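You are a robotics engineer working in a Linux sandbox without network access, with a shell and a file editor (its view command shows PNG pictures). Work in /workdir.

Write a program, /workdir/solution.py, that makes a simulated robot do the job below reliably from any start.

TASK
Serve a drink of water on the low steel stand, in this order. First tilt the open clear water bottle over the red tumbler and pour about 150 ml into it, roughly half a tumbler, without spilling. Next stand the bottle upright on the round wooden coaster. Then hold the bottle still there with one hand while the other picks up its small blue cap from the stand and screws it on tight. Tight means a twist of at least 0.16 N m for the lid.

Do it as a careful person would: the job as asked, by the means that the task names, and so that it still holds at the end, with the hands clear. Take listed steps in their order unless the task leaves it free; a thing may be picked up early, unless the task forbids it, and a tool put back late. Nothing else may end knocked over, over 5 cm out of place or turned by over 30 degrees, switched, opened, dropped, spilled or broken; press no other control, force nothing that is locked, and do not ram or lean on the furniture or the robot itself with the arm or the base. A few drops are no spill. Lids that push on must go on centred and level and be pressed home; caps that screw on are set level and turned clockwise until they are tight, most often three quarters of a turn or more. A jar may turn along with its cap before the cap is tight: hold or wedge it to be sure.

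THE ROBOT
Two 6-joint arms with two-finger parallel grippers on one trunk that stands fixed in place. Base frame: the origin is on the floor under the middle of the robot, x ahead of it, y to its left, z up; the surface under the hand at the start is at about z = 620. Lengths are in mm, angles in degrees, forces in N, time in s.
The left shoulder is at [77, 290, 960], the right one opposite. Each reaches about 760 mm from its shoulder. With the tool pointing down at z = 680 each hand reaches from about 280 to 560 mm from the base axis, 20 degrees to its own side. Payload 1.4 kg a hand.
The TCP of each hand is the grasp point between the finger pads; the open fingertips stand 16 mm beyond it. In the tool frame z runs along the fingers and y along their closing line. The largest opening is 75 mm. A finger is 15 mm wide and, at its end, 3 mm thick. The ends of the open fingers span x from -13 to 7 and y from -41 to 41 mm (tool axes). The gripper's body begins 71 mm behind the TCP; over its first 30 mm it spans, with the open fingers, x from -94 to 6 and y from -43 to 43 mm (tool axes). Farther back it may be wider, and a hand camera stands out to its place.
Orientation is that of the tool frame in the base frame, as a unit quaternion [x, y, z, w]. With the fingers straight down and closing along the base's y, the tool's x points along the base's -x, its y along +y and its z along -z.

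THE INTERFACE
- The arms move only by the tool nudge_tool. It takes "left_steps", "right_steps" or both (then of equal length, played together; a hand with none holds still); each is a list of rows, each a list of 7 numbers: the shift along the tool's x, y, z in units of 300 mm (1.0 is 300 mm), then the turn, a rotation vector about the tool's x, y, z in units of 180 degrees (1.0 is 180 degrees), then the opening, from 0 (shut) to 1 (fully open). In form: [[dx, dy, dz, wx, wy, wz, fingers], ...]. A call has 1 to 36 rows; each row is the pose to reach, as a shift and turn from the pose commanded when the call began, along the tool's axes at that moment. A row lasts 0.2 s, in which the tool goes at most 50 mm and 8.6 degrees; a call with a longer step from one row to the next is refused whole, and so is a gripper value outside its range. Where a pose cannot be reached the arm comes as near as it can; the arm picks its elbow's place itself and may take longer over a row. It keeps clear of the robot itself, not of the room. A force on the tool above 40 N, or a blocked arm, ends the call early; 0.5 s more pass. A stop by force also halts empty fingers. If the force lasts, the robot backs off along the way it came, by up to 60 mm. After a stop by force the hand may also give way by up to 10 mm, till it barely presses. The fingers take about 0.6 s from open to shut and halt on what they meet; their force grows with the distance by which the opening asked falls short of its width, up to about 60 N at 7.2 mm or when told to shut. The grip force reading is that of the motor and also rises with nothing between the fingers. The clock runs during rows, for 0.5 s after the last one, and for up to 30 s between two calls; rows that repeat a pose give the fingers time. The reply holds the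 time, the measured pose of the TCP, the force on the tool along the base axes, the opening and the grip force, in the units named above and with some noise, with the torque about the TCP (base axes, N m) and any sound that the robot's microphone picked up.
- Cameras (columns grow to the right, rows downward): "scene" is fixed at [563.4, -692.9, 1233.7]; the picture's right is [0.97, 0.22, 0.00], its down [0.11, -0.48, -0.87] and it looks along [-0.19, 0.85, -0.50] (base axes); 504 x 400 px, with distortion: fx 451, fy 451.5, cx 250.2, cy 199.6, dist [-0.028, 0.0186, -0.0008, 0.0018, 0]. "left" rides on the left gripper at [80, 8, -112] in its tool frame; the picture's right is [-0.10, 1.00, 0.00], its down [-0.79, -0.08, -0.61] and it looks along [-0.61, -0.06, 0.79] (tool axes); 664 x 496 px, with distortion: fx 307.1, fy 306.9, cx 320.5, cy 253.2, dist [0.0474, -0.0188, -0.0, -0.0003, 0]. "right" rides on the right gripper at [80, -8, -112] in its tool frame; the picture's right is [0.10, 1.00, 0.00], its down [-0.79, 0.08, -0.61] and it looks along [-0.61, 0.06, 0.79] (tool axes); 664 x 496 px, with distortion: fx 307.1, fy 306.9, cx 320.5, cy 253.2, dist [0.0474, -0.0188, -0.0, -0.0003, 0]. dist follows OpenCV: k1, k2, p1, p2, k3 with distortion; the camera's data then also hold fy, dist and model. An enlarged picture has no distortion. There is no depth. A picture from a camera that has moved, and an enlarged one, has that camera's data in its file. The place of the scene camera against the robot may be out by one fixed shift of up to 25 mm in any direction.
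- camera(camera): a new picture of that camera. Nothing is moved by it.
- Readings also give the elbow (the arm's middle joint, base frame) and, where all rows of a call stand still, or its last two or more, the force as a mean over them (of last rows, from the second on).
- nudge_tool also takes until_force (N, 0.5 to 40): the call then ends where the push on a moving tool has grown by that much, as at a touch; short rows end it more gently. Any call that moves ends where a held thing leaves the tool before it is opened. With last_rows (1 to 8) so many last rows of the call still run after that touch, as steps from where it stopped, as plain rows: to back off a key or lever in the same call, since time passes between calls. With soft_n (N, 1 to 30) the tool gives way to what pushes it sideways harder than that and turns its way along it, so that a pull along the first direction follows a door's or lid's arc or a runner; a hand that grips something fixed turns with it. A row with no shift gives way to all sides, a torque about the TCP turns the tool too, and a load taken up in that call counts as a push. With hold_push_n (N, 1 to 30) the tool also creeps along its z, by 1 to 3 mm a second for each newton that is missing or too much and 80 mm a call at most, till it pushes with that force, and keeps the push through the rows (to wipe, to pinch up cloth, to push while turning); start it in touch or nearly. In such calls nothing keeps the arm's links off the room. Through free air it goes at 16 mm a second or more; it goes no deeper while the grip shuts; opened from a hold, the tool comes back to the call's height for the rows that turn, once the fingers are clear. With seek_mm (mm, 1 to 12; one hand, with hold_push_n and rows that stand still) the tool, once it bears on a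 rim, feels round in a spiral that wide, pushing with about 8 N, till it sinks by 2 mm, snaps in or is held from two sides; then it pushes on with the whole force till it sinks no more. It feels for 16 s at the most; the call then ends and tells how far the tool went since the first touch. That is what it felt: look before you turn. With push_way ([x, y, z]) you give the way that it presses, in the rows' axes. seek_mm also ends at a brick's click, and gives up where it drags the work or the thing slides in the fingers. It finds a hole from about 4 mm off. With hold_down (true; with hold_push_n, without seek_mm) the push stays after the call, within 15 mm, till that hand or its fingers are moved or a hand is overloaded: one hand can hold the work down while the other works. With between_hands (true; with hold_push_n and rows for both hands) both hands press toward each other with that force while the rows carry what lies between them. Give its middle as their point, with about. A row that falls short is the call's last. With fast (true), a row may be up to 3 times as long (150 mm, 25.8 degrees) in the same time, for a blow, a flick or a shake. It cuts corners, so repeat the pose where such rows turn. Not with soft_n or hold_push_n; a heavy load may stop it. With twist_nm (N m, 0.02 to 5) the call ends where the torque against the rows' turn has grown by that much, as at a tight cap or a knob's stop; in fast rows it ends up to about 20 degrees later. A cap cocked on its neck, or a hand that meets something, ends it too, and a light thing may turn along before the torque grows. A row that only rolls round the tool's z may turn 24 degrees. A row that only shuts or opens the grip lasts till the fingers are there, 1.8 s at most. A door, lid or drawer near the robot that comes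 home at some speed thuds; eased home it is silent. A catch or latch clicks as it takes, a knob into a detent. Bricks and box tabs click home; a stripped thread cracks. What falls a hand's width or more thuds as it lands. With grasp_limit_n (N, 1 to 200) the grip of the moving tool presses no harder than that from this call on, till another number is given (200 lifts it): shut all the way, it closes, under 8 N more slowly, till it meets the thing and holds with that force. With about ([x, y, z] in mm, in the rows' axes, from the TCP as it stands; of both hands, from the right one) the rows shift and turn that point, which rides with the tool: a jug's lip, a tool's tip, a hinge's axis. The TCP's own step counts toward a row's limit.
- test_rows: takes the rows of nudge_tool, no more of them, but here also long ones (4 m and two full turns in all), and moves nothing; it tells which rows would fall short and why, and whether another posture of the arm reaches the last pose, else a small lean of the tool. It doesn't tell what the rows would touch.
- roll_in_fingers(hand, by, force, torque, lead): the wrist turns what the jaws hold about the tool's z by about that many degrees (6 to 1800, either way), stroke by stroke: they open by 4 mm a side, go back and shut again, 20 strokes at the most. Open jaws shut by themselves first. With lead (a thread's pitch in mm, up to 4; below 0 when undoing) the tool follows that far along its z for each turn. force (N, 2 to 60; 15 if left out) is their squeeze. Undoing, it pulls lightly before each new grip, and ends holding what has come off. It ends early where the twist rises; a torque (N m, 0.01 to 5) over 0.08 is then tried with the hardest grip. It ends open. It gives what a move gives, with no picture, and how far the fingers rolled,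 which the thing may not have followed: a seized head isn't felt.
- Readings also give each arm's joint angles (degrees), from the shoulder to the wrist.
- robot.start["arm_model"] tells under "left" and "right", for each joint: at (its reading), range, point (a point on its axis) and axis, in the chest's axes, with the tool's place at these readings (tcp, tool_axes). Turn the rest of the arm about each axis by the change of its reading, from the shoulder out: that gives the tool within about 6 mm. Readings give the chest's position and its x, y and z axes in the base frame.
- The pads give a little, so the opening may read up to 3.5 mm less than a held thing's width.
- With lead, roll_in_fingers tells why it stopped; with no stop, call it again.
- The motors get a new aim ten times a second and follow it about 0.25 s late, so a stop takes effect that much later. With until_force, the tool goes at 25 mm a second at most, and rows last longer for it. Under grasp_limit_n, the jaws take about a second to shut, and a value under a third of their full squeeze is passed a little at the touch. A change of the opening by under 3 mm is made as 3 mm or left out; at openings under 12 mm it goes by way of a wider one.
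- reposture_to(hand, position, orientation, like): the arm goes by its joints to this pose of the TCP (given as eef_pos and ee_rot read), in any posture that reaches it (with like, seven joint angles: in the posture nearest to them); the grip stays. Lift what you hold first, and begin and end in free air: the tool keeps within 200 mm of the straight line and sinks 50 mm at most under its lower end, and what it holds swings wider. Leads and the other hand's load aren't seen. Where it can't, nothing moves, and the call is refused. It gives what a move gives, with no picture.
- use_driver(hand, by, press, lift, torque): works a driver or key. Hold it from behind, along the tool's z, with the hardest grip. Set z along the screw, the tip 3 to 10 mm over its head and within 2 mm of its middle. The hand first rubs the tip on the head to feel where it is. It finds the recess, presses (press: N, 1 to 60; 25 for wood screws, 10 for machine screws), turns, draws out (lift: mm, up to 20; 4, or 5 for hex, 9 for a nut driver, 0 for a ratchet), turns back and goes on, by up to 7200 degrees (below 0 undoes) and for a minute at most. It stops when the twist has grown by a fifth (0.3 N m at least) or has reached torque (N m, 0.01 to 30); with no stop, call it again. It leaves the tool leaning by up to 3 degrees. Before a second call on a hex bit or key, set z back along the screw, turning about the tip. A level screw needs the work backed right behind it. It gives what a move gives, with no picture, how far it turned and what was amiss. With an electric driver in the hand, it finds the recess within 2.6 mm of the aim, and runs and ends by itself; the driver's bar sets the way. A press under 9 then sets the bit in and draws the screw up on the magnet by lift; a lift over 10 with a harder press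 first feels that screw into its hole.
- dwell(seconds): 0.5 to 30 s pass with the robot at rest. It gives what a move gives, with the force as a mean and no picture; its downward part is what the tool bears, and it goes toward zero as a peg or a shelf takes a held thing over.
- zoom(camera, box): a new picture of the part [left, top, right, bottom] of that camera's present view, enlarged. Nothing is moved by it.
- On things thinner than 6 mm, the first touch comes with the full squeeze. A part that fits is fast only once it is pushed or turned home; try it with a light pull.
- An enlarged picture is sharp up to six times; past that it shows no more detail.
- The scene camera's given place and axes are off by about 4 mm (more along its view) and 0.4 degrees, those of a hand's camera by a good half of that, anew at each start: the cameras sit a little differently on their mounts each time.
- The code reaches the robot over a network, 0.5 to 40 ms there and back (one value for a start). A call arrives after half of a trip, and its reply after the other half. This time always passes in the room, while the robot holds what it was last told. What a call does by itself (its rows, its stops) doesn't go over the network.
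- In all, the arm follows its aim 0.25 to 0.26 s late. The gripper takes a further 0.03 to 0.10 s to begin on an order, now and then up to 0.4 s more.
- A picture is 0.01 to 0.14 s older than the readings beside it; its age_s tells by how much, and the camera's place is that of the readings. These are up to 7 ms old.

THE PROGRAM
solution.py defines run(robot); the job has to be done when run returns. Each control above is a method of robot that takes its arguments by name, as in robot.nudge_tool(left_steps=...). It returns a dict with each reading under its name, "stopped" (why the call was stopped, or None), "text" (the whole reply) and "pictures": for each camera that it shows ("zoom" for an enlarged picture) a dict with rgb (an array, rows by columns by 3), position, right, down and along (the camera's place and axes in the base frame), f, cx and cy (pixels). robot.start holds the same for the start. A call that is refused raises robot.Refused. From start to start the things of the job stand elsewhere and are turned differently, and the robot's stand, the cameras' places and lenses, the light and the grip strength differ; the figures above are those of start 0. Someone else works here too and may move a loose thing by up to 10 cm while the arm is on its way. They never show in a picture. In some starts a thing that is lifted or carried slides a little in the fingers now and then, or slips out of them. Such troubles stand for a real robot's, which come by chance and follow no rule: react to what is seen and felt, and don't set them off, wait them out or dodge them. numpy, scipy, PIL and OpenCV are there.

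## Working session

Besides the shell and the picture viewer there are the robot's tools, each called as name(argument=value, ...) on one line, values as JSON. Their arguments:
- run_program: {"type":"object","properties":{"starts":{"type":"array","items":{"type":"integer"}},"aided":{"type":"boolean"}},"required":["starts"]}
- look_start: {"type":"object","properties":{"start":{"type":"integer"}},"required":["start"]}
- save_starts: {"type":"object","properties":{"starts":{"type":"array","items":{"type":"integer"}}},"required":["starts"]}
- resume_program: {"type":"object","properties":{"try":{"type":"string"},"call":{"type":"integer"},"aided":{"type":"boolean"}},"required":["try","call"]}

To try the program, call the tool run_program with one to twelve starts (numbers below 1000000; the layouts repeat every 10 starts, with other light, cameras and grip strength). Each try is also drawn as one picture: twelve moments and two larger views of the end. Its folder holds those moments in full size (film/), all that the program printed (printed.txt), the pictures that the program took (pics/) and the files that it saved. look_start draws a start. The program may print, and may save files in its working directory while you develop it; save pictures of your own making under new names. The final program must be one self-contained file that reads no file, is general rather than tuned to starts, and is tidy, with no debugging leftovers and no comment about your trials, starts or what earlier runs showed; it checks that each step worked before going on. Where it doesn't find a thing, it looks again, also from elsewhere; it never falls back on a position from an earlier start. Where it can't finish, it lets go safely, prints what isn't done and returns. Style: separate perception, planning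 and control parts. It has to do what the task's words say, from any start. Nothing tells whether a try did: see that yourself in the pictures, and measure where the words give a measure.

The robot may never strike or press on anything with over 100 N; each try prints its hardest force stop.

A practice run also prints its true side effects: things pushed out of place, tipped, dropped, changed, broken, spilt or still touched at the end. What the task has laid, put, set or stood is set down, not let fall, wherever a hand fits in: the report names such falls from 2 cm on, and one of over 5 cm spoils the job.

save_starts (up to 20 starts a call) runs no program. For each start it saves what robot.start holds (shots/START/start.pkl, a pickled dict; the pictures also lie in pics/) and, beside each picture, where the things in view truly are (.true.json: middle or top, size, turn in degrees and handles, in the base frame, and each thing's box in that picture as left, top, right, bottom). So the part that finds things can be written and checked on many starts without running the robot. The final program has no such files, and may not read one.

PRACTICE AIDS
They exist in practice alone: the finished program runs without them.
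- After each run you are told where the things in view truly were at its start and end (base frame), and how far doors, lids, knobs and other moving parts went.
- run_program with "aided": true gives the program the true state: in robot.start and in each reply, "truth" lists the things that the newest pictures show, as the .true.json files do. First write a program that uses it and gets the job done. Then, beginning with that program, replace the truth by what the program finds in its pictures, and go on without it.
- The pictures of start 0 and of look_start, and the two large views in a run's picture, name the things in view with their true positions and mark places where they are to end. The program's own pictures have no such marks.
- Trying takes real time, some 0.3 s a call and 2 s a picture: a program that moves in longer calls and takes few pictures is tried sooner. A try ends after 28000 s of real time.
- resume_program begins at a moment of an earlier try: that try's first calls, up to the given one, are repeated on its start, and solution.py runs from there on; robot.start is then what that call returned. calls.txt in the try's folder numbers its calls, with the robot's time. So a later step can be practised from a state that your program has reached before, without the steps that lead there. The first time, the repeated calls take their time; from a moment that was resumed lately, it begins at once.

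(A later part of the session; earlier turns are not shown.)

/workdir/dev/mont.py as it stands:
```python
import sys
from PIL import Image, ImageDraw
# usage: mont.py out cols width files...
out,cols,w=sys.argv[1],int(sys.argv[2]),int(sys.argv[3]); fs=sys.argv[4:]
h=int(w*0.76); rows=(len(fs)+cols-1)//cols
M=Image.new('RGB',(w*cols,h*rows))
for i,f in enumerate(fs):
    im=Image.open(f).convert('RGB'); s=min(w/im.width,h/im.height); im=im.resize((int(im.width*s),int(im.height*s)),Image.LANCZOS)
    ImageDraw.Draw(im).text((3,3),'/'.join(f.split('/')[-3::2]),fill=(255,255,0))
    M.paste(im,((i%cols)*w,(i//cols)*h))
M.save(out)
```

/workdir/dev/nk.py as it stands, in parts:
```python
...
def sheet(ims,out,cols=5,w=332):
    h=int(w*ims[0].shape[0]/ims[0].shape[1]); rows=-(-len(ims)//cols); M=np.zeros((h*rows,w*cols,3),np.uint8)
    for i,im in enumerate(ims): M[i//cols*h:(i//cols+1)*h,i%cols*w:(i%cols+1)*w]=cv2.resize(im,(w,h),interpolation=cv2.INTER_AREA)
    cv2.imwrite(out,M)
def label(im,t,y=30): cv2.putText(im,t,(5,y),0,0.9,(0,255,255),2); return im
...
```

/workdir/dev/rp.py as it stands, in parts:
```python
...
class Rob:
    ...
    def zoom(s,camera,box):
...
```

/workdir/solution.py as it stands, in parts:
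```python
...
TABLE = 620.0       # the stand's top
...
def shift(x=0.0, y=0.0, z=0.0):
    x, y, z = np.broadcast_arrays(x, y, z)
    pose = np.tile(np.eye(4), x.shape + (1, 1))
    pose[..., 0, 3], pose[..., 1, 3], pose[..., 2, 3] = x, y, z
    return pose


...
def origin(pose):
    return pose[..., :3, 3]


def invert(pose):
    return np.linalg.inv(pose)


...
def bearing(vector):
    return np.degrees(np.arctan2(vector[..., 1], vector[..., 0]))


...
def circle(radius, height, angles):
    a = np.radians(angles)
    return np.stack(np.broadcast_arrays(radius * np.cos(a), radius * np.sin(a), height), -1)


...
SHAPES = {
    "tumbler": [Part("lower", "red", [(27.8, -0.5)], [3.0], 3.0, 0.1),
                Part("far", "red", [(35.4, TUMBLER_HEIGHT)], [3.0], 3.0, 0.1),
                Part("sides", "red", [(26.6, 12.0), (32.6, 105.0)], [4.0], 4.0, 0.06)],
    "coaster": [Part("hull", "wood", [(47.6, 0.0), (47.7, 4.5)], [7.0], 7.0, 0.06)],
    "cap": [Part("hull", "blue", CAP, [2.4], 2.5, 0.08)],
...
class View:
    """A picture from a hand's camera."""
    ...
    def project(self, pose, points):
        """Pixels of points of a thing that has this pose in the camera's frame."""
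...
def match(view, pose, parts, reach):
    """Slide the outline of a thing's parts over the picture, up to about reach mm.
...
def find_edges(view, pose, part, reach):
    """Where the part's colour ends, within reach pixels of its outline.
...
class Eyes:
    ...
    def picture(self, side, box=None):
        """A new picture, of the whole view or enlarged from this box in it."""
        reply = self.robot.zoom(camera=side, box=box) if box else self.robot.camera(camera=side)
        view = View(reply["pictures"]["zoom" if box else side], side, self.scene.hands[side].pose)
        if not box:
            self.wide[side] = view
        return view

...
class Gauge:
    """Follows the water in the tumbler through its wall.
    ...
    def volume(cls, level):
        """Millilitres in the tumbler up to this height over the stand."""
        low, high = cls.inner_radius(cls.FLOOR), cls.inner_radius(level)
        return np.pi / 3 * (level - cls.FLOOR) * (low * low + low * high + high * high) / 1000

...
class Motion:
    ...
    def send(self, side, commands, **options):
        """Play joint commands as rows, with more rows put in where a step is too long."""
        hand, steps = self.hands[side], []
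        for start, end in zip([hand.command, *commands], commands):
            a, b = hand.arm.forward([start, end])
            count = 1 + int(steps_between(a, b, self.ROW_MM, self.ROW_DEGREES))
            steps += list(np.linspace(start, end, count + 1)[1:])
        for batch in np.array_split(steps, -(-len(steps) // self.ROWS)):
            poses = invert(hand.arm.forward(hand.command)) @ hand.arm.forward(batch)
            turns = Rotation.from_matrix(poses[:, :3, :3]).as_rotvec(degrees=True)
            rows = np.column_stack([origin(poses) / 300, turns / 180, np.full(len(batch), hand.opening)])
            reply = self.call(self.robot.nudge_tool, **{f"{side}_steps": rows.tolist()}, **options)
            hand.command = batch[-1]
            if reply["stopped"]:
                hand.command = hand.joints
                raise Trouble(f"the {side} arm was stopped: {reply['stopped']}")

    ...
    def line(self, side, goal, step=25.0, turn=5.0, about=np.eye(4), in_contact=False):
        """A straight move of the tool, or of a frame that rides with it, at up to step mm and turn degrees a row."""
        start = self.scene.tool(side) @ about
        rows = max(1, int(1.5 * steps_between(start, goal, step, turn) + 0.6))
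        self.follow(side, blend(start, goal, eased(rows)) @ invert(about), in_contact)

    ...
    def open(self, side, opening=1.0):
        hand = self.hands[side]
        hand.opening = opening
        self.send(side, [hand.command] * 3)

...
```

View /workdir/runs/045_start2/film.png

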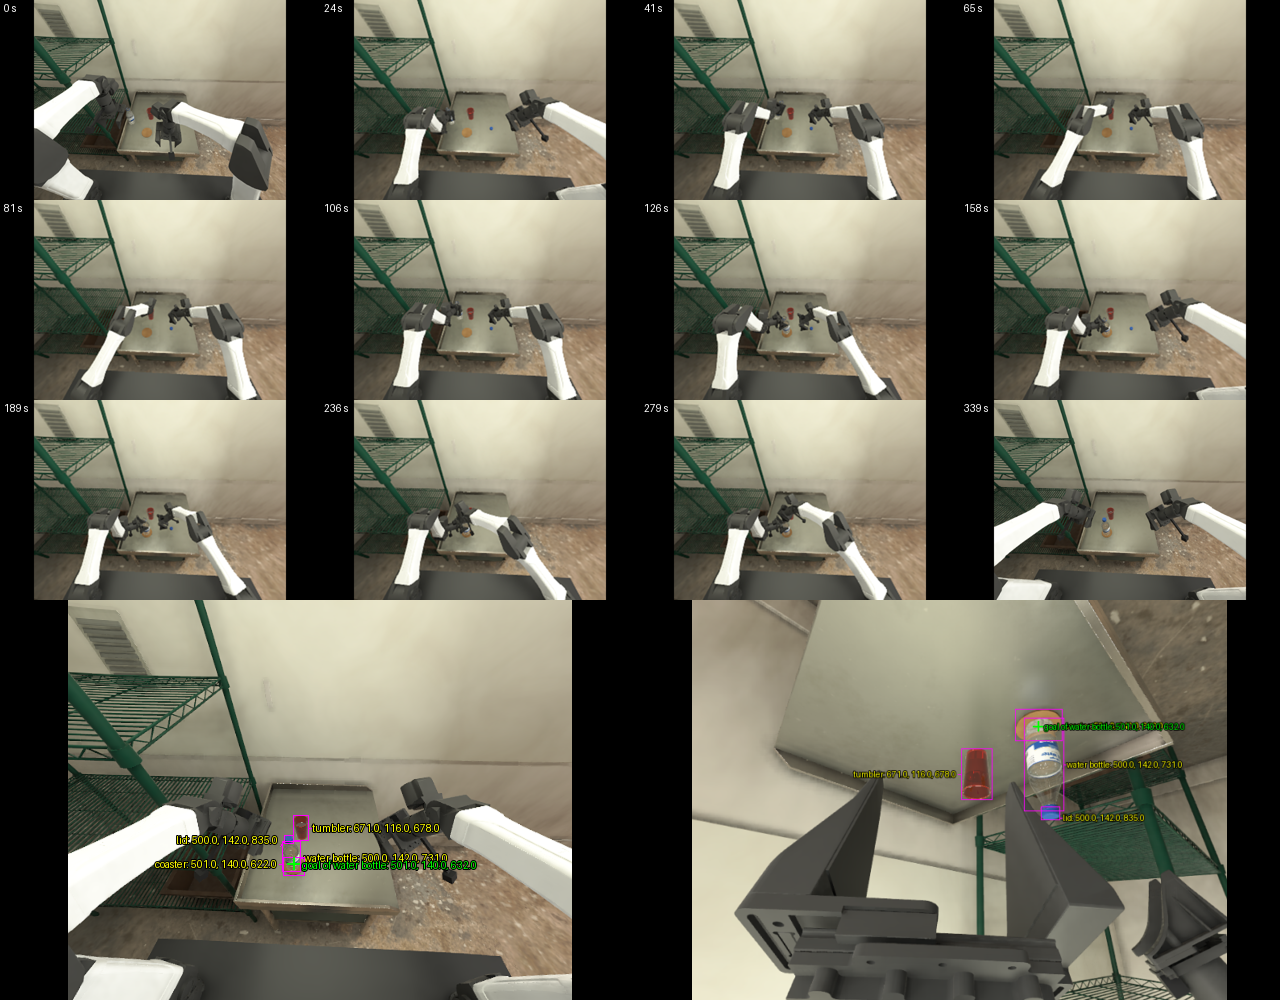

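run_program(starts=[1150,1261,1372,1483,1594,1605,1716,1827,1938,2049])

```text
start 1150: the program ran to its end; ended at 274 s after 277 calls; force stops 0; side effects: none; picture: runs/046_start1150/film.png
truly, at the start (base frame, mm): water bottle middle [407.0, 92.0, 726.0], turned -17.0 degrees; tumbler middle [622.0, 100.0, 678.0], turned -149.0 degrees; coaster middle [440.0, -56.0, 622.0], turned -19.0 degrees; lid middle [500.0, -220.0, 626.0], turned 0.0 degrees
truly, at the end (base frame, mm): water bottle middle [441.0, -55.0, 731.0], turned -42.0 degrees; tumbler middle [622.0, 100.0, 678.0], turned -149.0 degrees; coaster middle [441.0, -55.0, 622.0], turned -19.0 degrees; lid middle [441.0, -55.0, 835.0], turned 155.0 degrees
The tumbler holds about 145 ml.
Done: the water is poured, and the bottle stands on the coaster with its cap tight.

start 1261: the program ran to its end; ended at 283 s after 300 calls; force stops 0; side effects: none; picture: runs/046_start1261/film.png
truly, at the start (base frame, mm): water bottle middle [665.0, 140.0, 726.0], turned 143.0 degrees; tumbler middle [604.0, 41.0, 678.0], turned -93.0 degrees; coaster middle [453.0, -114.0, 622.0], turned 15.0 degrees; lid middle [564.0, -120.0, 626.0], turned 0.0 degrees
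truly, at the end (base frame, mm): water bottle middle [451.0, -111.0, 731.0], turned 92.0 degrees; tumbler middle [604.0, 41.0, 678.0], turned -93.0 degrees; coaster middle [452.0, -114.0, 622.0], turned 15.0 degrees; lid middle [451.0, -111.0, 835.0], turned 122.0 degrees
The tumbler holds about 157 ml.
Done: the water is poured, and the bottle stands on the coaster with its cap tight.

start 1372: the program ran to its end; ended at 285 s after 294 calls; force stops 0; side effects: none; picture: runs/046_start1372/film.png
truly, at the start (base frame, mm): water bottle middle [607.0, 301.0, 726.0], turned -9.0 degrees; tumbler middle [671.0, 116.0, 678.0], turned -64.0 degrees; coaster middle [502.0, 140.0, 622.0], turned 167.0 degrees; lid middle [550.0, -85.0, 626.0], turned 0.0 degrees
truly, at the end (base frame, mm): water bottle middle [500.0, 138.0, 731.0], turned -75.0 degrees; tumbler middle [671.0, 116.0, 678.0], turned -64.0 degrees; coaster middle [502.0, 140.0, 622.0], turned 167.0 degrees; lid middle [500.0, 138.0, 835.0], turned 133.0 degrees
The tumbler holds about 151 ml.
Done: the water is poured, and the bottle stands on the coaster with its cap tight.

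start 1483: the program ran to its end; ended at 301 s after 306 calls; force stops 0; side effects: none; picture: runs/046_start1483/film.png
truly, at the start (base frame, mm): water bottle middle [516.0, 154.0, 726.0], turned 179.0 degrees; tumbler middle [701.0, 43.0, 678.0], turned 167.0 degrees; coaster middle [422.0, -67.0, 622.0], turned -86.0 degrees
truly, at the end (base frame, mm): water bottle middle [422.0, -65.0, 731.0], turned 129.0 degrees; tumbler middle [701.0, 43.0, 678.0], turned 167.0 degrees; coaster middle [422.0, -66.0, 622.0], turned -86.0 degrees; lid middle [422.0, -65.0, 835.0], turned -172.0 degrees
The tumbler holds about 153 ml.
Done: the water is poured, and the bottle stands on the coaster with its cap tight.

start 1594: the program ran to its end; ended at 271 s after 285 calls; force stops 0; side effects: none; picture: runs/046_start1594/film.png
truly, at the start (base frame, mm): water bottle middle [623.0, 301.0, 726.0], turned -1.0 degrees; tumbler middle [610.0, 56.0, 678.0], turned 94.0 degrees; coaster middle [531.0, -70.0, 622.0], turned 23.0 degrees
truly, at the end (base frame, mm): water bottle middle [534.0, -69.0, 731.0], turned -68.0 degrees; tumbler middle [610.0, 56.0, 678.0], turned 94.0 degrees; coaster middle [533.0, -70.0, 622.0], turned 23.0 degrees; lid middle [534.0, -69.0, 835.0], turned 165.0 degrees
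The tumbler holds about 146 ml.
Done: the water is poured, and the bottle stands on the coaster with its cap tight.

start 1605: the program ran to its end; ended at 303 s after 305 calls; force stops 0; side effects: none; picture: runs/046_start1605/film.png
truly, at the start (base frame, mm): water bottle middle [489.0, 311.0, 726.0], turned -123.0 degrees; tumbler middle [747.0, 146.0, 678.0], turned 66.0 degrees; coaster middle [490.0, 110.0, 622.0], turned -76.0 degrees
truly, at the end (base frame, mm): water bottle middle [490.0, 113.0, 731.0], turned 90.0 degrees; tumbler middle [747.0, 146.0, 678.0], turned 66.0 degrees; coaster middle [490.0, 111.0, 622.0], turned -76.0 degrees; lid middle [490.0, 113.0, 835.0], turned 142.0 degrees
The tumbler holds about 152 ml.
Done: the water is poured, and the bottle stands on the coaster with its cap tight.

start 1716: the program ran to its end; ended at 271 s after 279 calls; force stops 0; side effects: none; picture: runs/046_start1716/film.png
truly, at the start (base frame, mm): water bottle middle [681.0, 161.0, 726.0], turned -70.0 degrees; tumbler middle [656.0, 59.0, 678.0], turned -169.0 degrees; coaster middle [557.0, -75.0, 622.0], turned -157.0 degrees
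truly, at the end (base frame, mm): water bottle middle [561.0, -71.0, 731.0], turned -95.0 degrees; tumbler middle [656.0, 59.0, 678.0], turned -169.0 degrees; coaster middle [558.0, -74.0, 622.0], turned -157.0 degrees; lid middle [561.0, -71.0, 835.0], turned 165.0 degrees
The tumbler holds about 150 ml.
Trying again: the left arm was stopped: stopped in row 1 (left hand): the arm was blocked; the commanded pose is now the measured one.
Done: the water is poured, and the bottle stands on the coaster with its cap tight.

start 1827: the program ran to its end; ended at 277 s after 300 calls; force stops 0; side effects: none; picture: runs/046_start1827/film.png
truly, at the start (base frame, mm): water bottle middle [554.0, 206.0, 726.0], turned -1.0 degrees; tumbler middle [731.0, 185.0, 678.0], turned 133.0 degrees; coaster middle [606.0, 47.0, 622.0], turned 55.0 degrees
truly, at the end (base frame, mm): water bottle middle [606.0, 55.0, 731.0], turned -50.0 degrees; tumbler middle [731.0, 185.0, 678.0], turned 133.0 degrees; coaster middle [606.0, 49.0, 622.0], turned 55.0 degrees; lid middle [606.0, 55.0, 835.0], turned 111.0 degrees
The tumbler holds about 156 ml.
Done: the water is poured, and the bottle stands on the coaster with its cap tight.

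start 1938: the program ran to its end; ended at 280 s after 291 calls; force stops 0; side effects: none; picture: runs/046_start1938/film.png
truly, at the start (base frame, mm): water bottle middle [393.0, 237.0, 726.0], turned -14.0 degrees; tumbler middle [430.0, 133.0, 678.0], turned -18.0 degrees; coaster middle [383.0, -23.0, 622.0], turned 170.0 degrees; lid middle [443.0, -170.0, 626.0], turned 0.0 degrees
truly, at the end (base frame, mm): water bottle middle [384.0, -21.0, 731.0], turned -142.0 degrees; tumbler middle [430.0, 133.0, 678.0], turned -18.0 degrees; coaster middle [385.0, -24.0, 622.0], turned 169.0 degrees; lid middle [384.0, -21.0, 835.0], turned 150.0 degrees
The tumbler holds about 149 ml.
Done: the water is poured, and the bottle stands on the coaster with its cap tight.

start 2049: the program ran to its end; ended at 269 s after 268 calls; force stops 0; side effects: none; picture: runs/046_start2049/film.png
truly, at the start (base frame, mm): water bottle middle [564.0, 117.0, 726.0], turned -1.0 degrees; tumbler middle [650.0, 216.0, 678.0], turned -44.0 degrees; coaster middle [442.0, -10.0, 622.0], turned 31.0 degrees; lid middle [550.0, -105.0, 626.0], turned 0.0 degrees
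truly, at the end (base frame, mm): water bottle middle [442.0, -8.0, 731.0], turned -45.0 degrees; tumbler middle [650.0, 216.0, 678.0], turned -44.0 degrees; coaster middle [442.0, -8.0, 622.0], turned 31.0 degrees; lid middle [442.0, -8.0, 835.0], turned 172.0 degrees
The tumbler holds about 146 ml.
Done: the water is poured, and the bottle stands on the coaster with its cap tight.
```

```bash
cd /workdir; cp solution.py final_v2.py; awk '$2>=100 && $2<=150' runs/046_start1716/calls.txt | tr '\n' ';' | sed 's/nudge_tool/n/g; s/ s / /g'; echo; ls runs/046_start1716/pics | grep png | sed -n 55,90p | tr '\n' ' '
cat > dev/level.py <<'E'
"""Last gauge picture of each run, with ticks for 100/150/200 ml from an outline fit of the tumbler in that picture."""
from rp import *
import json,os
from PIL import Image
from scipy.optimize import least_squares
def load(f):
    p=json.load(open(f)); p['rgb']=np.array(Image.open(f[:-4]+'png').convert('RGB')); return p
TUM={0:(622,100),1:(604,41),2:(671,116),3:(701,43),4:(610,56),5:(747,146),6:(656,59),7:(731,185),8:(430,133),9:(650,216)}
ims=[]
for r in sys.argv[1:]:
    fs=sorted(glob.glob(r+'/pics/*zoom.json')); key=[tuple(np.round([json.load(open(f))[k] for k in('f','cx','cy')],1)) for f in fs]
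    best=max(set(key),key=key.count); seq=[f for f,k in zip(fs,key) if k==best]
    p=load(seq[-1]); v=View(p,'right',np.eye(4)); S=int(r.split('start')[-1])%10
    base=invert(v.mount)@shift(*TUM[S],TABLE); pose=base
    _,marks=match(v,pose,SHAPES['tumbler'],35); pts,px=map(np.array,zip(*marks))
    P=lambda x: base@shift(*x)
    x=least_squares(lambda x: np.append((v.project(P(x),pts)-px).ravel(),x/20),np.zeros(3)).x
    for reach in (25,12,6,4):
        E=[find_edges(v,P(x),part,reach)[:3] for part in SHAPES['tumbler']]
        x=least_squares(lambda x: np.hstack([((v.project(P(x),a)-b)*n).sum(-1) for a,b,n in E if len(a)]),x,loss='soft_l1').x
    pose=P(x); im=p['rgb'][...,::-1].astype(np.float32); im=(255*np.clip(im/np.percentile(im[150:350,280:380],99),0,1)**0.8).astype(np.uint8).copy()
    eye=bearing(origin(invert(pose))); H=Gauge.HEIGHTS
    for ml in (100,150,200):
        h=np.interp(ml,Gauge.volume(H),H)
        for sgn in (-1,1):
            q=v.project(pose,circle(np.array([37,44.]),h,eye+sgn*90)).astype(int); cv2.line(im,tuple(q[0]),tuple(q[1]),(0,255,0) if ml==150 else (255,200,0),2)
    c=v.project(pose,[(0,0,57)])[0].astype(int); im=np.pad(im,((200,200),(200,200),(0,0)))[c[1]-40:c[1]+440,c[0]+20:c[0]+380][::-1,::-1].copy()
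    ims.append(label(im,r.split('start')[-1]))
sheet(ims,'/tmp/m1.png',5,330)
E
cd dev; python3 level.py ../runs/046_start*
```

```text
138 104.5 n;139 104.5 camera;140 107.7 n;141 107.7 camera;142 107.7 zoom;143 110.6 n;144 114.0 n;145 114.0 camera;146 114.0 camera;147 114.1 zoom;148 116.0 n;149 116.7 n;150 117.5 n;151 117.5 camera;152 117.5 camera;153 117.6 zoom;154 117.6 zoom;155 117.7 zoom;156 119.0 n;157 119.8 n;158 121.0 n;159 121.7 n;160 122.4 n;161 123.7 n;162 123.7 camera;163 123.7 camera;164 123.9 zoom;165 123.9 zoom;166 124.0 camera;167 125.7 n;168 126.4 n;169 128.4 n;170 129.1 n;171 129.8 n;172 131.1 n;173 132.4 n;174 136.8 n;175 136.8 camera;176 137.0 zoom;177 139.4 n;178 140.2 n;179 140.2 camera;180 140.2 zoom;181 141.2 n;182 141.9 n;183 142.7 n;184 143.4 n;185 144.1 n;186 144.8 n;187 147.7 n;188 149.4 n;
097_zoom.png 101_left.png 102_zoom.png 105_left.png 106_zoom.png 110_left.png 111_zoom.png 114_left.png 115_zoom.png 119_left.png 120_zoom.png 123_left.png 124_zoom.png 128_left.png 129_zoom.png 132_left.png 133_zoom.png 137_left.png 138_zoom.png 141_left.png 142_zoom.png 146_left.png 147_zoom.png 150_left.png 151_zoom.png 155_left.png 158_right.png 159_zoom.png 163_left.png 164_right.png 165_zoom.png 169_left.png 170_right.png 171_zoom.png 172_zoom.png 173_zoom.png 
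```

View /tmp/m1.png

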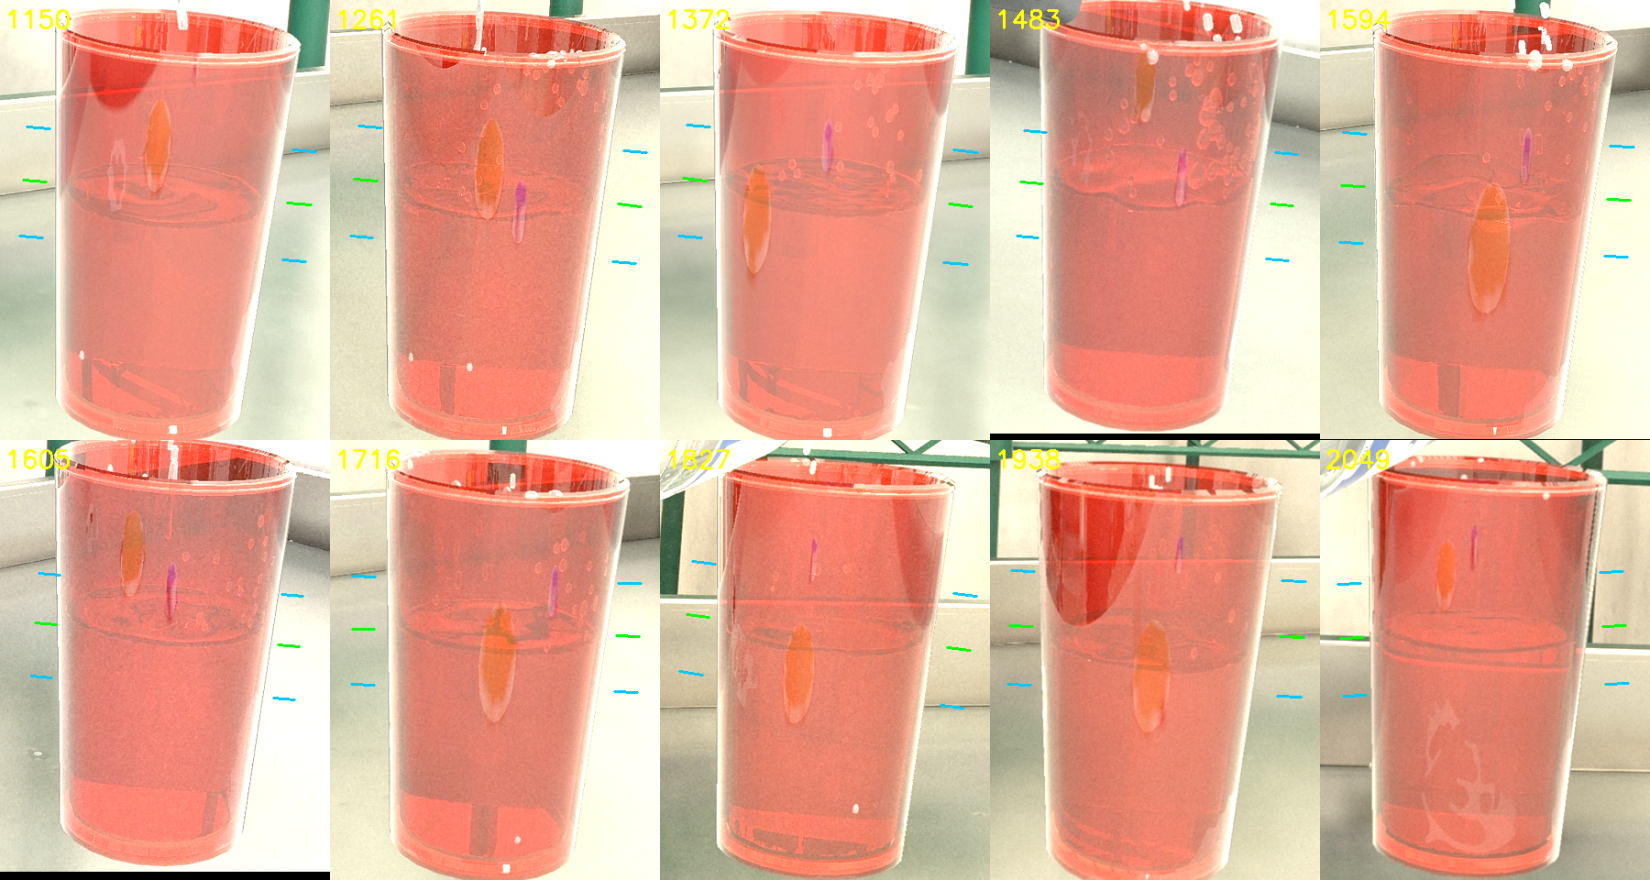

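run_program(starts=[31417,52862,77774,90210,123451,234563,345675,456786,567898,678909,789012,890127])

```text
start 31417: the program ran to its end; ended at 271 s after 275 calls; force stops 0; side effects: none; picture: runs/047_start31417/film.png
truly, at the start (base frame, mm): water bottle middle [554.0, 206.0, 726.0], turned -1.0 degrees; tumbler middle [731.0, 185.0, 678.0], turned 133.0 degrees; coaster middle [606.0, 47.0, 622.0], turned 55.0 degrees; lid middle [550.0, -82.0, 626.0], turned 0.0 degrees
truly, at the end (base frame, mm): water bottle middle [607.0, 50.0, 731.0], turned -47.0 degrees; tumbler middle [731.0, 185.0, 678.0], turned 133.0 degrees; coaster middle [606.0, 48.0, 622.0], turned 55.0 degrees; lid middle [607.0, 50.0, 835.0], turned 116.0 degrees
The tumbler holds about 154 ml.
Done: the water is poured, and the bottle stands on the coaster with its cap tight.

start 52862: the program ran to its end; ended at 29 s after 20 calls; force stops 0; side effects: none; picture: runs/047_start52862/film.png
truly, at the start (base frame, mm): water bottle middle [607.0, 301.0, 726.0], turned -9.0 degrees; tumbler middle [671.0, 116.0, 678.0], turned -64.0 degrees; coaster middle [502.0, 140.0, 622.0], turned 167.0 degrees; lid middle [550.0, -85.0, 626.0], turned 0.0 degrees
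truly, at the end (base frame, mm): water bottle middle [607.0, 301.0, 726.0], turned -9.0 degrees; tumbler middle [671.0, 116.0, 678.0], turned -64.0 degrees; coaster middle [502.0, 140.0, 622.0], turned 167.0 degrees; lid middle [550.0, -85.0, 626.0], turned 0.0 degrees
Trying again: the left hand has no free way.
Trying again: the left hand has no free way.
Trying again: the left hand has no free way.
Trying again: the left hand has no free way.
Trying again: the left hand has no free way.
Trying again: the left hand has no free way.
Trying again: the left hand has no free way.
Stopped: the left hand has no free way. Not done: pouring the water, standing the bottle on the coaster, screwing the cap on, taking the hands away.

start 77774: the program ran to its end; ended at 287 s after 289 calls; force stops 0; side effects: none; picture: runs/047_start77774/film.png
truly, at the start (base frame, mm): water bottle middle [623.0, 301.0, 726.0], turned -1.0 degrees; tumbler middle [610.0, 56.0, 678.0], turned 94.0 degrees; coaster middle [531.0, -70.0, 622.0], turned 23.0 degrees
truly, at the end (base frame, mm): water bottle middle [532.0, -62.0, 731.0], turned -67.0 degrees; tumbler middle [610.0, 56.0, 678.0], turned 94.0 degrees; coaster middle [530.0, -69.0, 622.0], turned 23.0 degrees; lid middle [532.0, -62.0, 835.0], turned 166.0 degrees
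The tumbler holds about 150 ml.
Done: the water is poured, and the bottle stands on the coaster with its cap tight.

start 90210: the program ran to its end; ended at 301 s after 305 calls; force stops 0; side effects: none; picture: runs/047_start90210/film.png
truly, at the start (base frame, mm): water bottle middle [407.0, 92.0, 726.0], turned -17.0 degrees; tumbler middle [622.0, 100.0, 678.0], turned -149.0 degrees; coaster middle [440.0, -56.0, 622.0], turned -19.0 degrees
truly, at the end (base frame, mm): water bottle middle [441.0, -54.0, 731.0], turned -43.0 degrees; tumbler middle [622.0, 100.0, 678.0], turned -149.0 degrees; coaster middle [440.0, -55.0, 622.0], turned -19.0 degrees; lid middle [441.0, -54.0, 835.0], turned 155.0 degrees
The tumbler holds about 152 ml.
Done: the water is poured, and the bottle stands on the coaster with its cap tight.

start 123451: the program ran to its end; ended at 292 s after 309 calls; force stops 0; side effects: none; picture: runs/047_start123451/film.png
truly, at the start (base frame, mm): water bottle middle [665.0, 140.0, 726.0], turned 143.0 degrees; tumbler middle [604.0, 41.0, 678.0], turned -93.0 degrees; coaster middle [453.0, -114.0, 622.0], turned 15.0 degrees; lid middle [564.0, -120.0, 626.0], turned 0.0 degrees
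truly, at the end (base frame, mm): water bottle middle [452.0, -112.0, 731.0], turned 95.0 degrees; tumbler middle [604.0, 41.0, 678.0], turned -93.0 degrees; coaster middle [452.0, -114.0, 622.0], turned 15.0 degrees; lid middle [452.0, -112.0, 835.0], turned 121.0 degrees
The tumbler holds about 147 ml.
Done: the water is poured, and the bottle stands on the coaster with its cap tight.

start 234563: the program ran to its end; ended at 274 s after 290 calls; force stops 0; side effects: none; picture: runs/047_start234563/film.png
truly, at the start (base frame, mm): water bottle middle [516.0, 154.0, 726.0], turned 179.0 degrees; tumbler middle [701.0, 43.0, 678.0], turned 167.0 degrees; coaster middle [422.0, -67.0, 622.0], turned -86.0 degrees
truly, at the end (base frame, mm): water bottle middle [423.0, -64.0, 731.0], turned 134.0 degrees; tumbler middle [701.0, 43.0, 678.0], turned 167.0 degrees; coaster middle [422.0, -66.0, 622.0], turned -85.0 degrees; lid middle [423.0, -64.0, 835.0], turned -170.0 degrees
The tumbler holds about 154 ml.
Done: the water is poured, and the bottle stands on the coaster with its cap tight.

start 345675: the program ran to its end; ended at 271 s after 280 calls; force stops 0; side effects: none; picture: runs/047_start345675/film.png
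truly, at the start (base frame, mm): water bottle middle [489.0, 311.0, 726.0], turned -123.0 degrees; tumbler middle [747.0, 146.0, 678.0], turned 66.0 degrees; coaster middle [490.0, 110.0, 622.0], turned -76.0 degrees
truly, at the end (base frame, mm): water bottle middle [491.0, 113.0, 731.0], turned 102.0 degrees; tumbler middle [747.0, 146.0, 678.0], turned 66.0 degrees; coaster middle [490.0, 110.0, 622.0], turned -76.0 degrees; lid middle [491.0, 113.0, 835.0], turned 143.0 degrees
The tumbler holds about 148 ml.
Done: the water is poured, and the bottle stands on the coaster with its cap tight.

start 456786: the program ran to its end; ended at 266 s after 276 calls; force stops 0; side effects: none; picture: runs/047_start456786/film.png
truly, at the start (base frame, mm): water bottle middle [681.0, 161.0, 726.0], turned -70.0 degrees; tumbler middle [656.0, 59.0, 678.0], turned -169.0 degrees; coaster middle [557.0, -75.0, 622.0], turned -157.0 degrees
truly, at the end (base frame, mm): water bottle middle [557.0, -72.0, 731.0], turned -98.0 degrees; tumbler middle [656.0, 59.0, 678.0], turned -169.0 degrees; coaster middle [556.0, -73.0, 622.0], turned -157.0 degrees; lid middle [557.0, -72.0, 835.0], turned 156.0 degrees
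The tumbler holds about 150 ml.
Done: the water is poured, and the bottle stands on the coaster with its cap tight.

start 567898: the program ran to its end; ended at 270 s after 277 calls; force stops 0; side effects: none; picture: runs/047_start567898/film.png
truly, at the start (base frame, mm): water bottle middle [393.0, 237.0, 726.0], turned -14.0 degrees; tumbler middle [430.0, 133.0, 678.0], turned -18.0 degrees; coaster middle [383.0, -23.0, 622.0], turned 170.0 degrees; lid middle [443.0, -170.0, 626.0], turned 0.0 degrees
truly, at the end (base frame, mm): water bottle middle [382.0, -22.0, 731.0], turned -128.0 degrees; tumbler middle [430.0, 133.0, 678.0], turned -18.0 degrees; coaster middle [382.0, -22.0, 622.0], turned 170.0 degrees; lid middle [382.0, -22.0, 835.0], turned 151.0 degrees
The tumbler holds about 145 ml.
Done: the water is poured, and the bottle stands on the coaster with its cap tight.

start 678909: the program ran to its end; ended at 275 s after 284 calls; force stops 0; side effects: none; picture: runs/047_start678909/film.png
truly, at the start (base frame, mm): water bottle middle [564.0, 117.0, 726.0], turned -1.0 degrees; tumbler middle [650.0, 216.0, 678.0], turned -44.0 degrees; coaster middle [442.0, -10.0, 622.0], turned 31.0 degrees; lid middle [550.0, -105.0, 626.0], turned 0.0 degrees
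truly, at the end (base frame, mm): water bottle middle [443.0, -6.0, 731.0], turned -45.0 degrees; tumbler middle [650.0, 216.0, 678.0], turned -44.0 degrees; coaster middle [444.0, -10.0, 622.0], turned 31.0 degrees; lid middle [443.0, -6.0, 835.0], turned 173.0 degrees
The tumbler holds about 147 ml.
Done: the water is poured, and the bottle stands on the coaster with its cap tight.

start 789012: the program ran to its end; ended at 268 s after 277 calls; force stops 0; side effects: none; picture: runs/047_start789012/film.png
truly, at the start (base frame, mm): water bottle middle [607.0, 301.0, 726.0], turned -9.0 degrees; tumbler middle [671.0, 116.0, 678.0], turned -64.0 degrees; coaster middle [502.0, 140.0, 622.0], turned 167.0 degrees; lid middle [550.0, -85.0, 626.0], turned 0.0 degrees
truly, at the end (base frame, mm): water bottle middle [497.0, 142.0, 731.0], turned -75.0 degrees; tumbler middle [671.0, 116.0, 678.0], turned -64.0 degrees; coaster middle [501.0, 141.0, 622.0], turned 167.0 degrees; lid middle [497.0, 142.0, 835.0], turned 132.0 degrees
The tumbler holds about 153 ml.
Done: the water is poured, and the bottle stands on the coaster with its cap tight.

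start 890127: the program ran to its end; ended at 295 s after 317 calls; force stops 0; side effects: none; picture: runs/047_start890127/film.png
truly, at the start (base frame, mm): water bottle middle [554.0, 206.0, 726.0], turned -1.0 degrees; tumbler middle [731.0, 185.0, 678.0], turned 133.0 degrees; coaster middle [606.0, 47.0, 622.0], turned 55.0 degrees; lid middle [550.0, -82.0, 626.0], turned 0.0 degrees
truly, at the end (base frame, mm): water bottle middle [607.0, 50.0, 731.0], turned -82.0 degrees; tumbler middle [731.0, 185.0, 678.0], turned 133.0 degrees; coaster middle [606.0, 47.0, 622.0], turned 55.0 degrees; lid middle [607.0, 50.0, 835.0], turned 113.0 degrees
Trying again: the left arm was stopped: stopped in row 4 (left hand): the held thing left the tool; the commanded pose is now the measured one.
The tumbler holds about 146 ml.
Done: the water is poured, and the bottle stands on the coaster with its cap tight.
```

```bash
cd /workdir; cat runs/047_start52862/calls.txt | tr '\n' ';'; ls runs/047_start52862/pics | grep png | tr '\n' ' '; python3 dev/mont.py /tmp/m1.png 3 520 $(ls runs/047_start52862/pics/*.png | head -12)
```

```text
1 3.2 s nudge_tool;2 3.2 s camera;3 4.0 s zoom;4 4.7 s camera;5 7.4 s nudge_tool;6 7.4 s camera;7 7.8 s zoom;8 9.1 s nudge_tool;9 11.1 s nudge_tool;10 12.9 s nudge_tool;11 14.7 s nudge_tool;12 16.6 s nudge_tool;13 18.4 s nudge_tool;14 20.3 s nudge_tool;15 22.2 s nudge_tool;16 23.7 s nudge_tool;17 24.8 s nudge_tool;18 27.1 s nudge_tool;19 27.9 s nudge_tool;20 29.0 s nudge_tool;000_left.png 000_right.png 000_scene.png 002_right.png 003_zoom.png 004_left.png 007_right.png 008_zoom.png 
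```

View /tmp/m1.png

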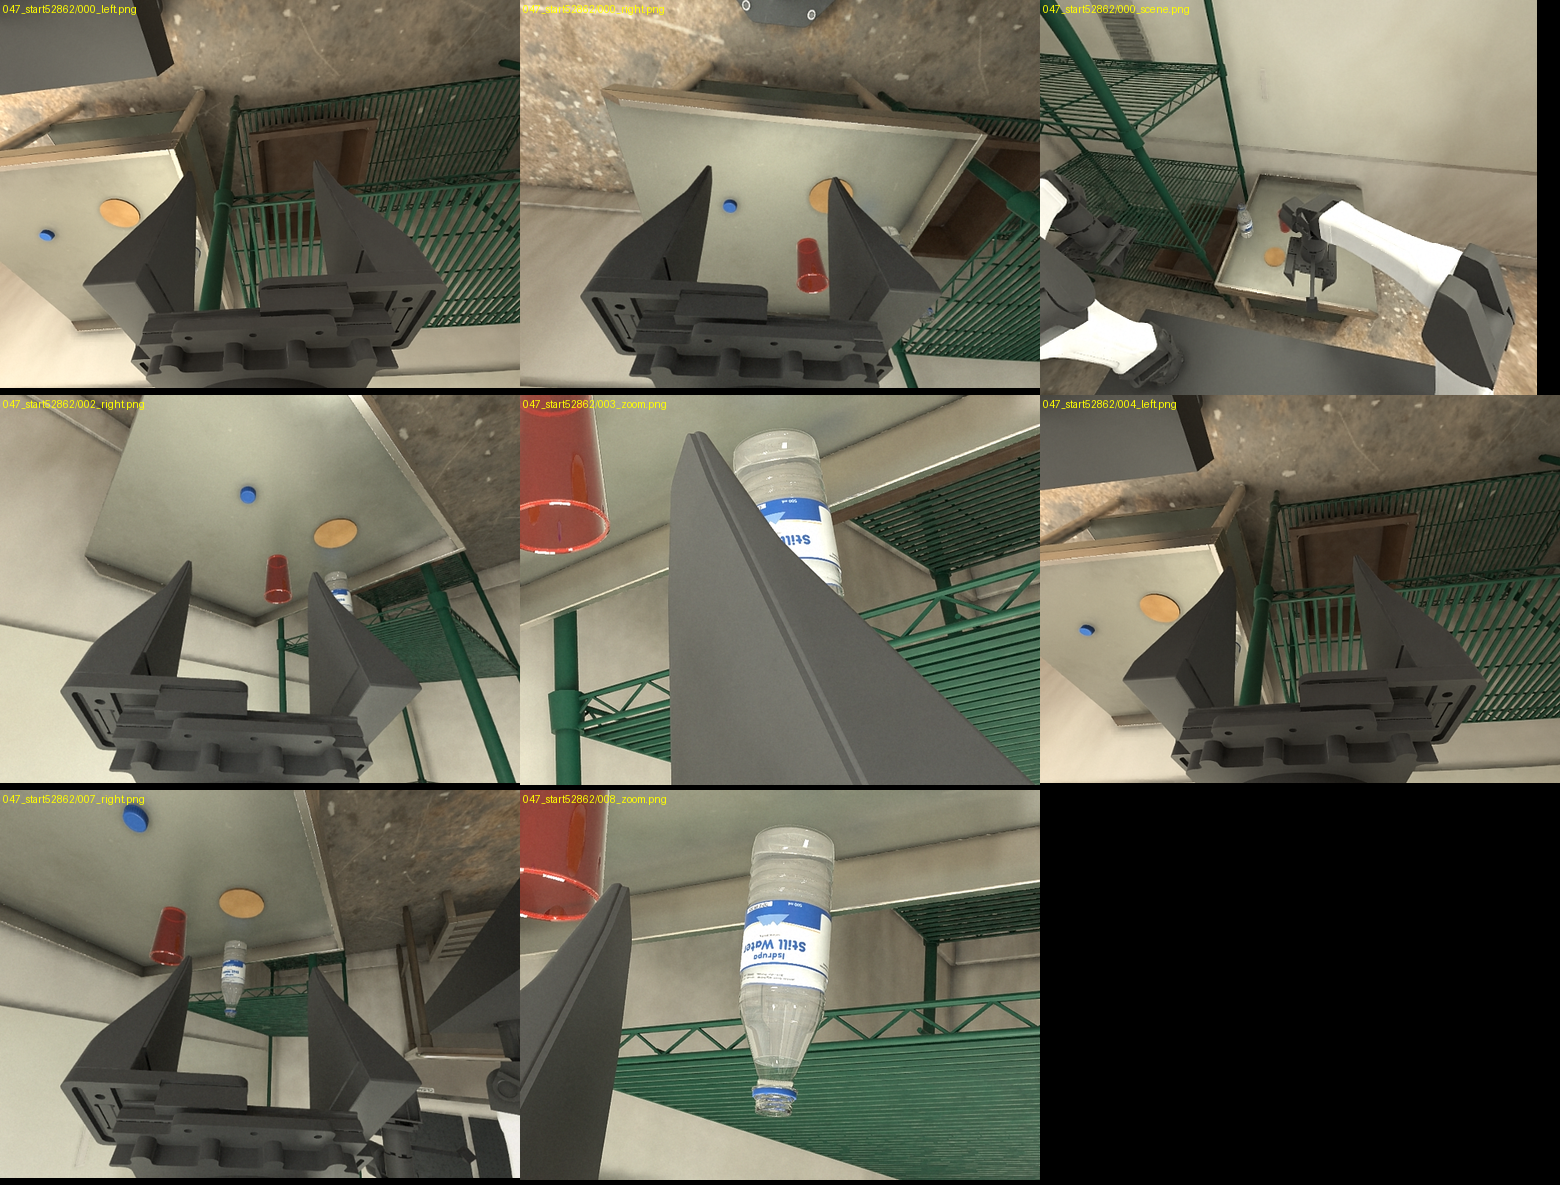

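save_starts(starts=[52862,3001,3012,3023,3034,3045,3056,3067,3078,3089,3090,3102,3114,3125,3132,3144,3155,3162,3174,3185])

```text
shots/52862: start.pkl, pics/000_scene.true.json, pics/000_right.true.json, pics/000_left.true.json
shots/3001: start.pkl, pics/000_scene.true.json, pics/000_right.true.json, pics/000_left.true.json
shots/3012: start.pkl, pics/000_scene.true.json, pics/000_right.true.json, pics/000_left.true.json
shots/3023: start.pkl, pics/000_scene.true.json, pics/000_right.true.json, pics/000_left.true.json
shots/3034: start.pkl, pics/000_scene.true.json, pics/000_right.true.json, pics/000_left.true.json
shots/3045: start.pkl, pics/000_scene.true.json, pics/000_right.true.json, pics/000_left.true.json
shots/3056: start.pkl, pics/000_scene.true.json, pics/000_right.true.json, pics/000_left.true.json
shots/3067: start.pkl, pics/000_scene.true.json, pics/000_right.true.json, pics/000_left.true.json
shots/3078: start.pkl, pics/000_scene.true.json, pics/000_right.true.json, pics/000_left.true.json
shots/3089: start.pkl, pics/000_scene.true.json, pics/000_right.true.json, pics/000_left.true.json
shots/3090: start.pkl, pics/000_scene.true.json, pics/000_right.true.json, pics/000_left.true.json
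shots/3102: start.pkl, pics/000_scene.true.json, pics/000_right.true.json, pics/000_left.true.json
shots/3114: start.pkl, pics/000_scene.true.json, pics/000_right.true.json, pics/000_left.true.json
shots/3125: start.pkl, pics/000_scene.true.json, pics/000_right.true.json, pics/000_left.true.json
shots/3132: start.pkl, pics/000_scene.true.json, pics/000_right.true.json, pics/000_left.true.json
shots/3144: start.pkl, pics/000_scene.true.json, pics/000_right.true.json, pics/000_left.true.json
shots/3155: start.pkl, pics/000_scene.true.json, pics/000_right.true.json, pics/000_left.true.json
shots/3162: start.pkl, pics/000_scene.true.json, pics/000_right.true.json, pics/000_left.true.json
shots/3174: start.pkl, pics/000_scene.true.json, pics/000_right.true.json, pics/000_left.true.json
shots/3185: start.pkl, pics/000_scene.true.json, pics/000_right.true.json, pics/000_left.true.json
```

```bash
cd /workdir; ls shots | tr '\n' ' '; python3 - <<'E'
import glob,json,numpy as np
np.set_printoptions(precision=2,suppress=True)
seen={}
for f in glob.glob('runs/*/pics/000_left.json'):
    s=int(f.split('start')[1].split('/')[0]); l=json.load(open(f)); r=json.load(open(f.replace('left','right')))
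    seen[s]=(l['position'],r['position'])
for s in sorted(seen,key=lambda s:(s%10,s)): print(s,np.rint(seen[s][0]).astype(int),np.rint(seen[s][1]).astype(int))
E
```

```text
0 1 10 11 12 13 14 15 16 17 18 19 2 3 3001 3012 3023 3034 3045 3056 3067 3078 3089 3090 3102 3114 3125 3132 3144 3155 3162 3174 3185 4 5 52862 6 7 8 9 0 [ 225  146 1103] [ 237 -111 1087]
10 [ 286  158 1058] [ 240 -102 1058]
20 [ 225  144 1119] [ 238 -111 1058]
30 [ 284  162 1058] [ 284 -164 1058]
140 [ 216  163 1122] [ 233 -126 1058]
1150 [ 213  169 1090] [ 229 -134 1104]
90210 [ 275  183 1058] [ 183  -88 1123]
1 [ 227  138 1102] [ 232 -129 1058]
21 [ 267  197 1082] [ 282 -166 1058]
31 [ 286  157 1058] [ 186  -74 1095]
251 [ 283  234 1059] [ 174 -114 1127]
1261 [ 228  135 1096] [ 230 -132 1058]
123451 [ 258  214 1058] [ 237 -112 1058]
2 [ 245  272 1132] [ 192  -31 1059]
12 [ 229  253 1086] [ 193  -18 1057]
22 [ 306  339 1058] [ 191  -33 1089]
32 [ 236  293 1139] [ 191  -48 1057]
362 [ 266  301 1089] [ 188  -60 1097]
1372 [ 266  316 1096] [ 247  -74 1058]
52862 [ 125  519 1099] [ 193  -16 1058]
789012 [ 276  336 1059] [ 188  -53 1082]
3 [ 207  179 1097] [ 248  -78 1057]
23 [ 164  486 1117] [ 236 -118 1080]
33 [ 249  228 1110] [ 180  -90 1119]
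473 [ 263  206 1087] [ 243  -92 1057]
1483 [ 213  169 1135] [ 182  -84 1126]
234563 [ 165  486 1105] [ 237 -114 1100]
4 [ 232  252 1123] [ 238 -109 1057]
14 [ 198  576 1060] [ 188  -66 1089]
24 [ 250  267 1110] [ 244  -86 1057]
34 [ 200  578 1061] [ 241 -103 1058]
584 [ 200  578 1061] [ 243  -96 1057]
1594 [ 270  291 1058] [ 184  -75 1097]
77774 [ 147  506 1091] [ 188  -65 1108]
5 [ 218  314 1081] [ 193  -23 1057]
25 [ 157  608 1057] [ 190  -50 1082]
35 [ 251  302 1085] [ 191  -41 1057]
695 [ 271  329 1059] [ 191  -28 1059]
1605 [ 219  264 1121] [ 190  -49 1058]
345675 [ 197  288 1081] [ 190  -44 1097]
6 [ 215  165 1098] [ 283 -159 1059]
16 [ 167  482 1118] [ 171 -119 1133]
26 [ 280  174 1058] [ 278 -172 1059]
36 [ 273  185 1058] [ 243  -86 1059]
706 [ 220  155 1105] [ 186  -72 1085]
1716 [ 211  173 1114] [ 185  -78 1114]
456786 [ 280  170 1058] [ 240 -101 1059]
7 [ 245  232 1088] [ 188  -74 1096]
27 [ 254  218 1091] [ 189  -57 1058]
817 [ 278  245 1097] [ 240 -102 1085]
1827 [ 141  504 1128] [ 186  -81 1123]
31417 [ 140  504 1114] [ 190  -43 1058]
890127 [ 198  195 1136] [ 242  -94 1058]
8 [ 243  282 1058] [ 193  -34 1057]
28 [ 236  244 1114] [ 191  -53 1057]
928 [ 256  303 1058] [ 247  -77 1057]
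1938 [ 200  193 1125] [ 192  -36 1057]
567898 [ 246  231 1119] [ 190  -49 1059]
9 [ 265  255 1058] [ 188  -61 1100]
19 [ 274  184 1058] [ 233 -127 1090]
29 [ 240  239 1058] [ 189  -56 1058]
1039 [ 241  238 1058] [ 235 -117 1085]
2049 [ 215  164 1107] [ 248  -75 1058]
678909 [ 206  182 1132] [ 240 -105 1086]
```

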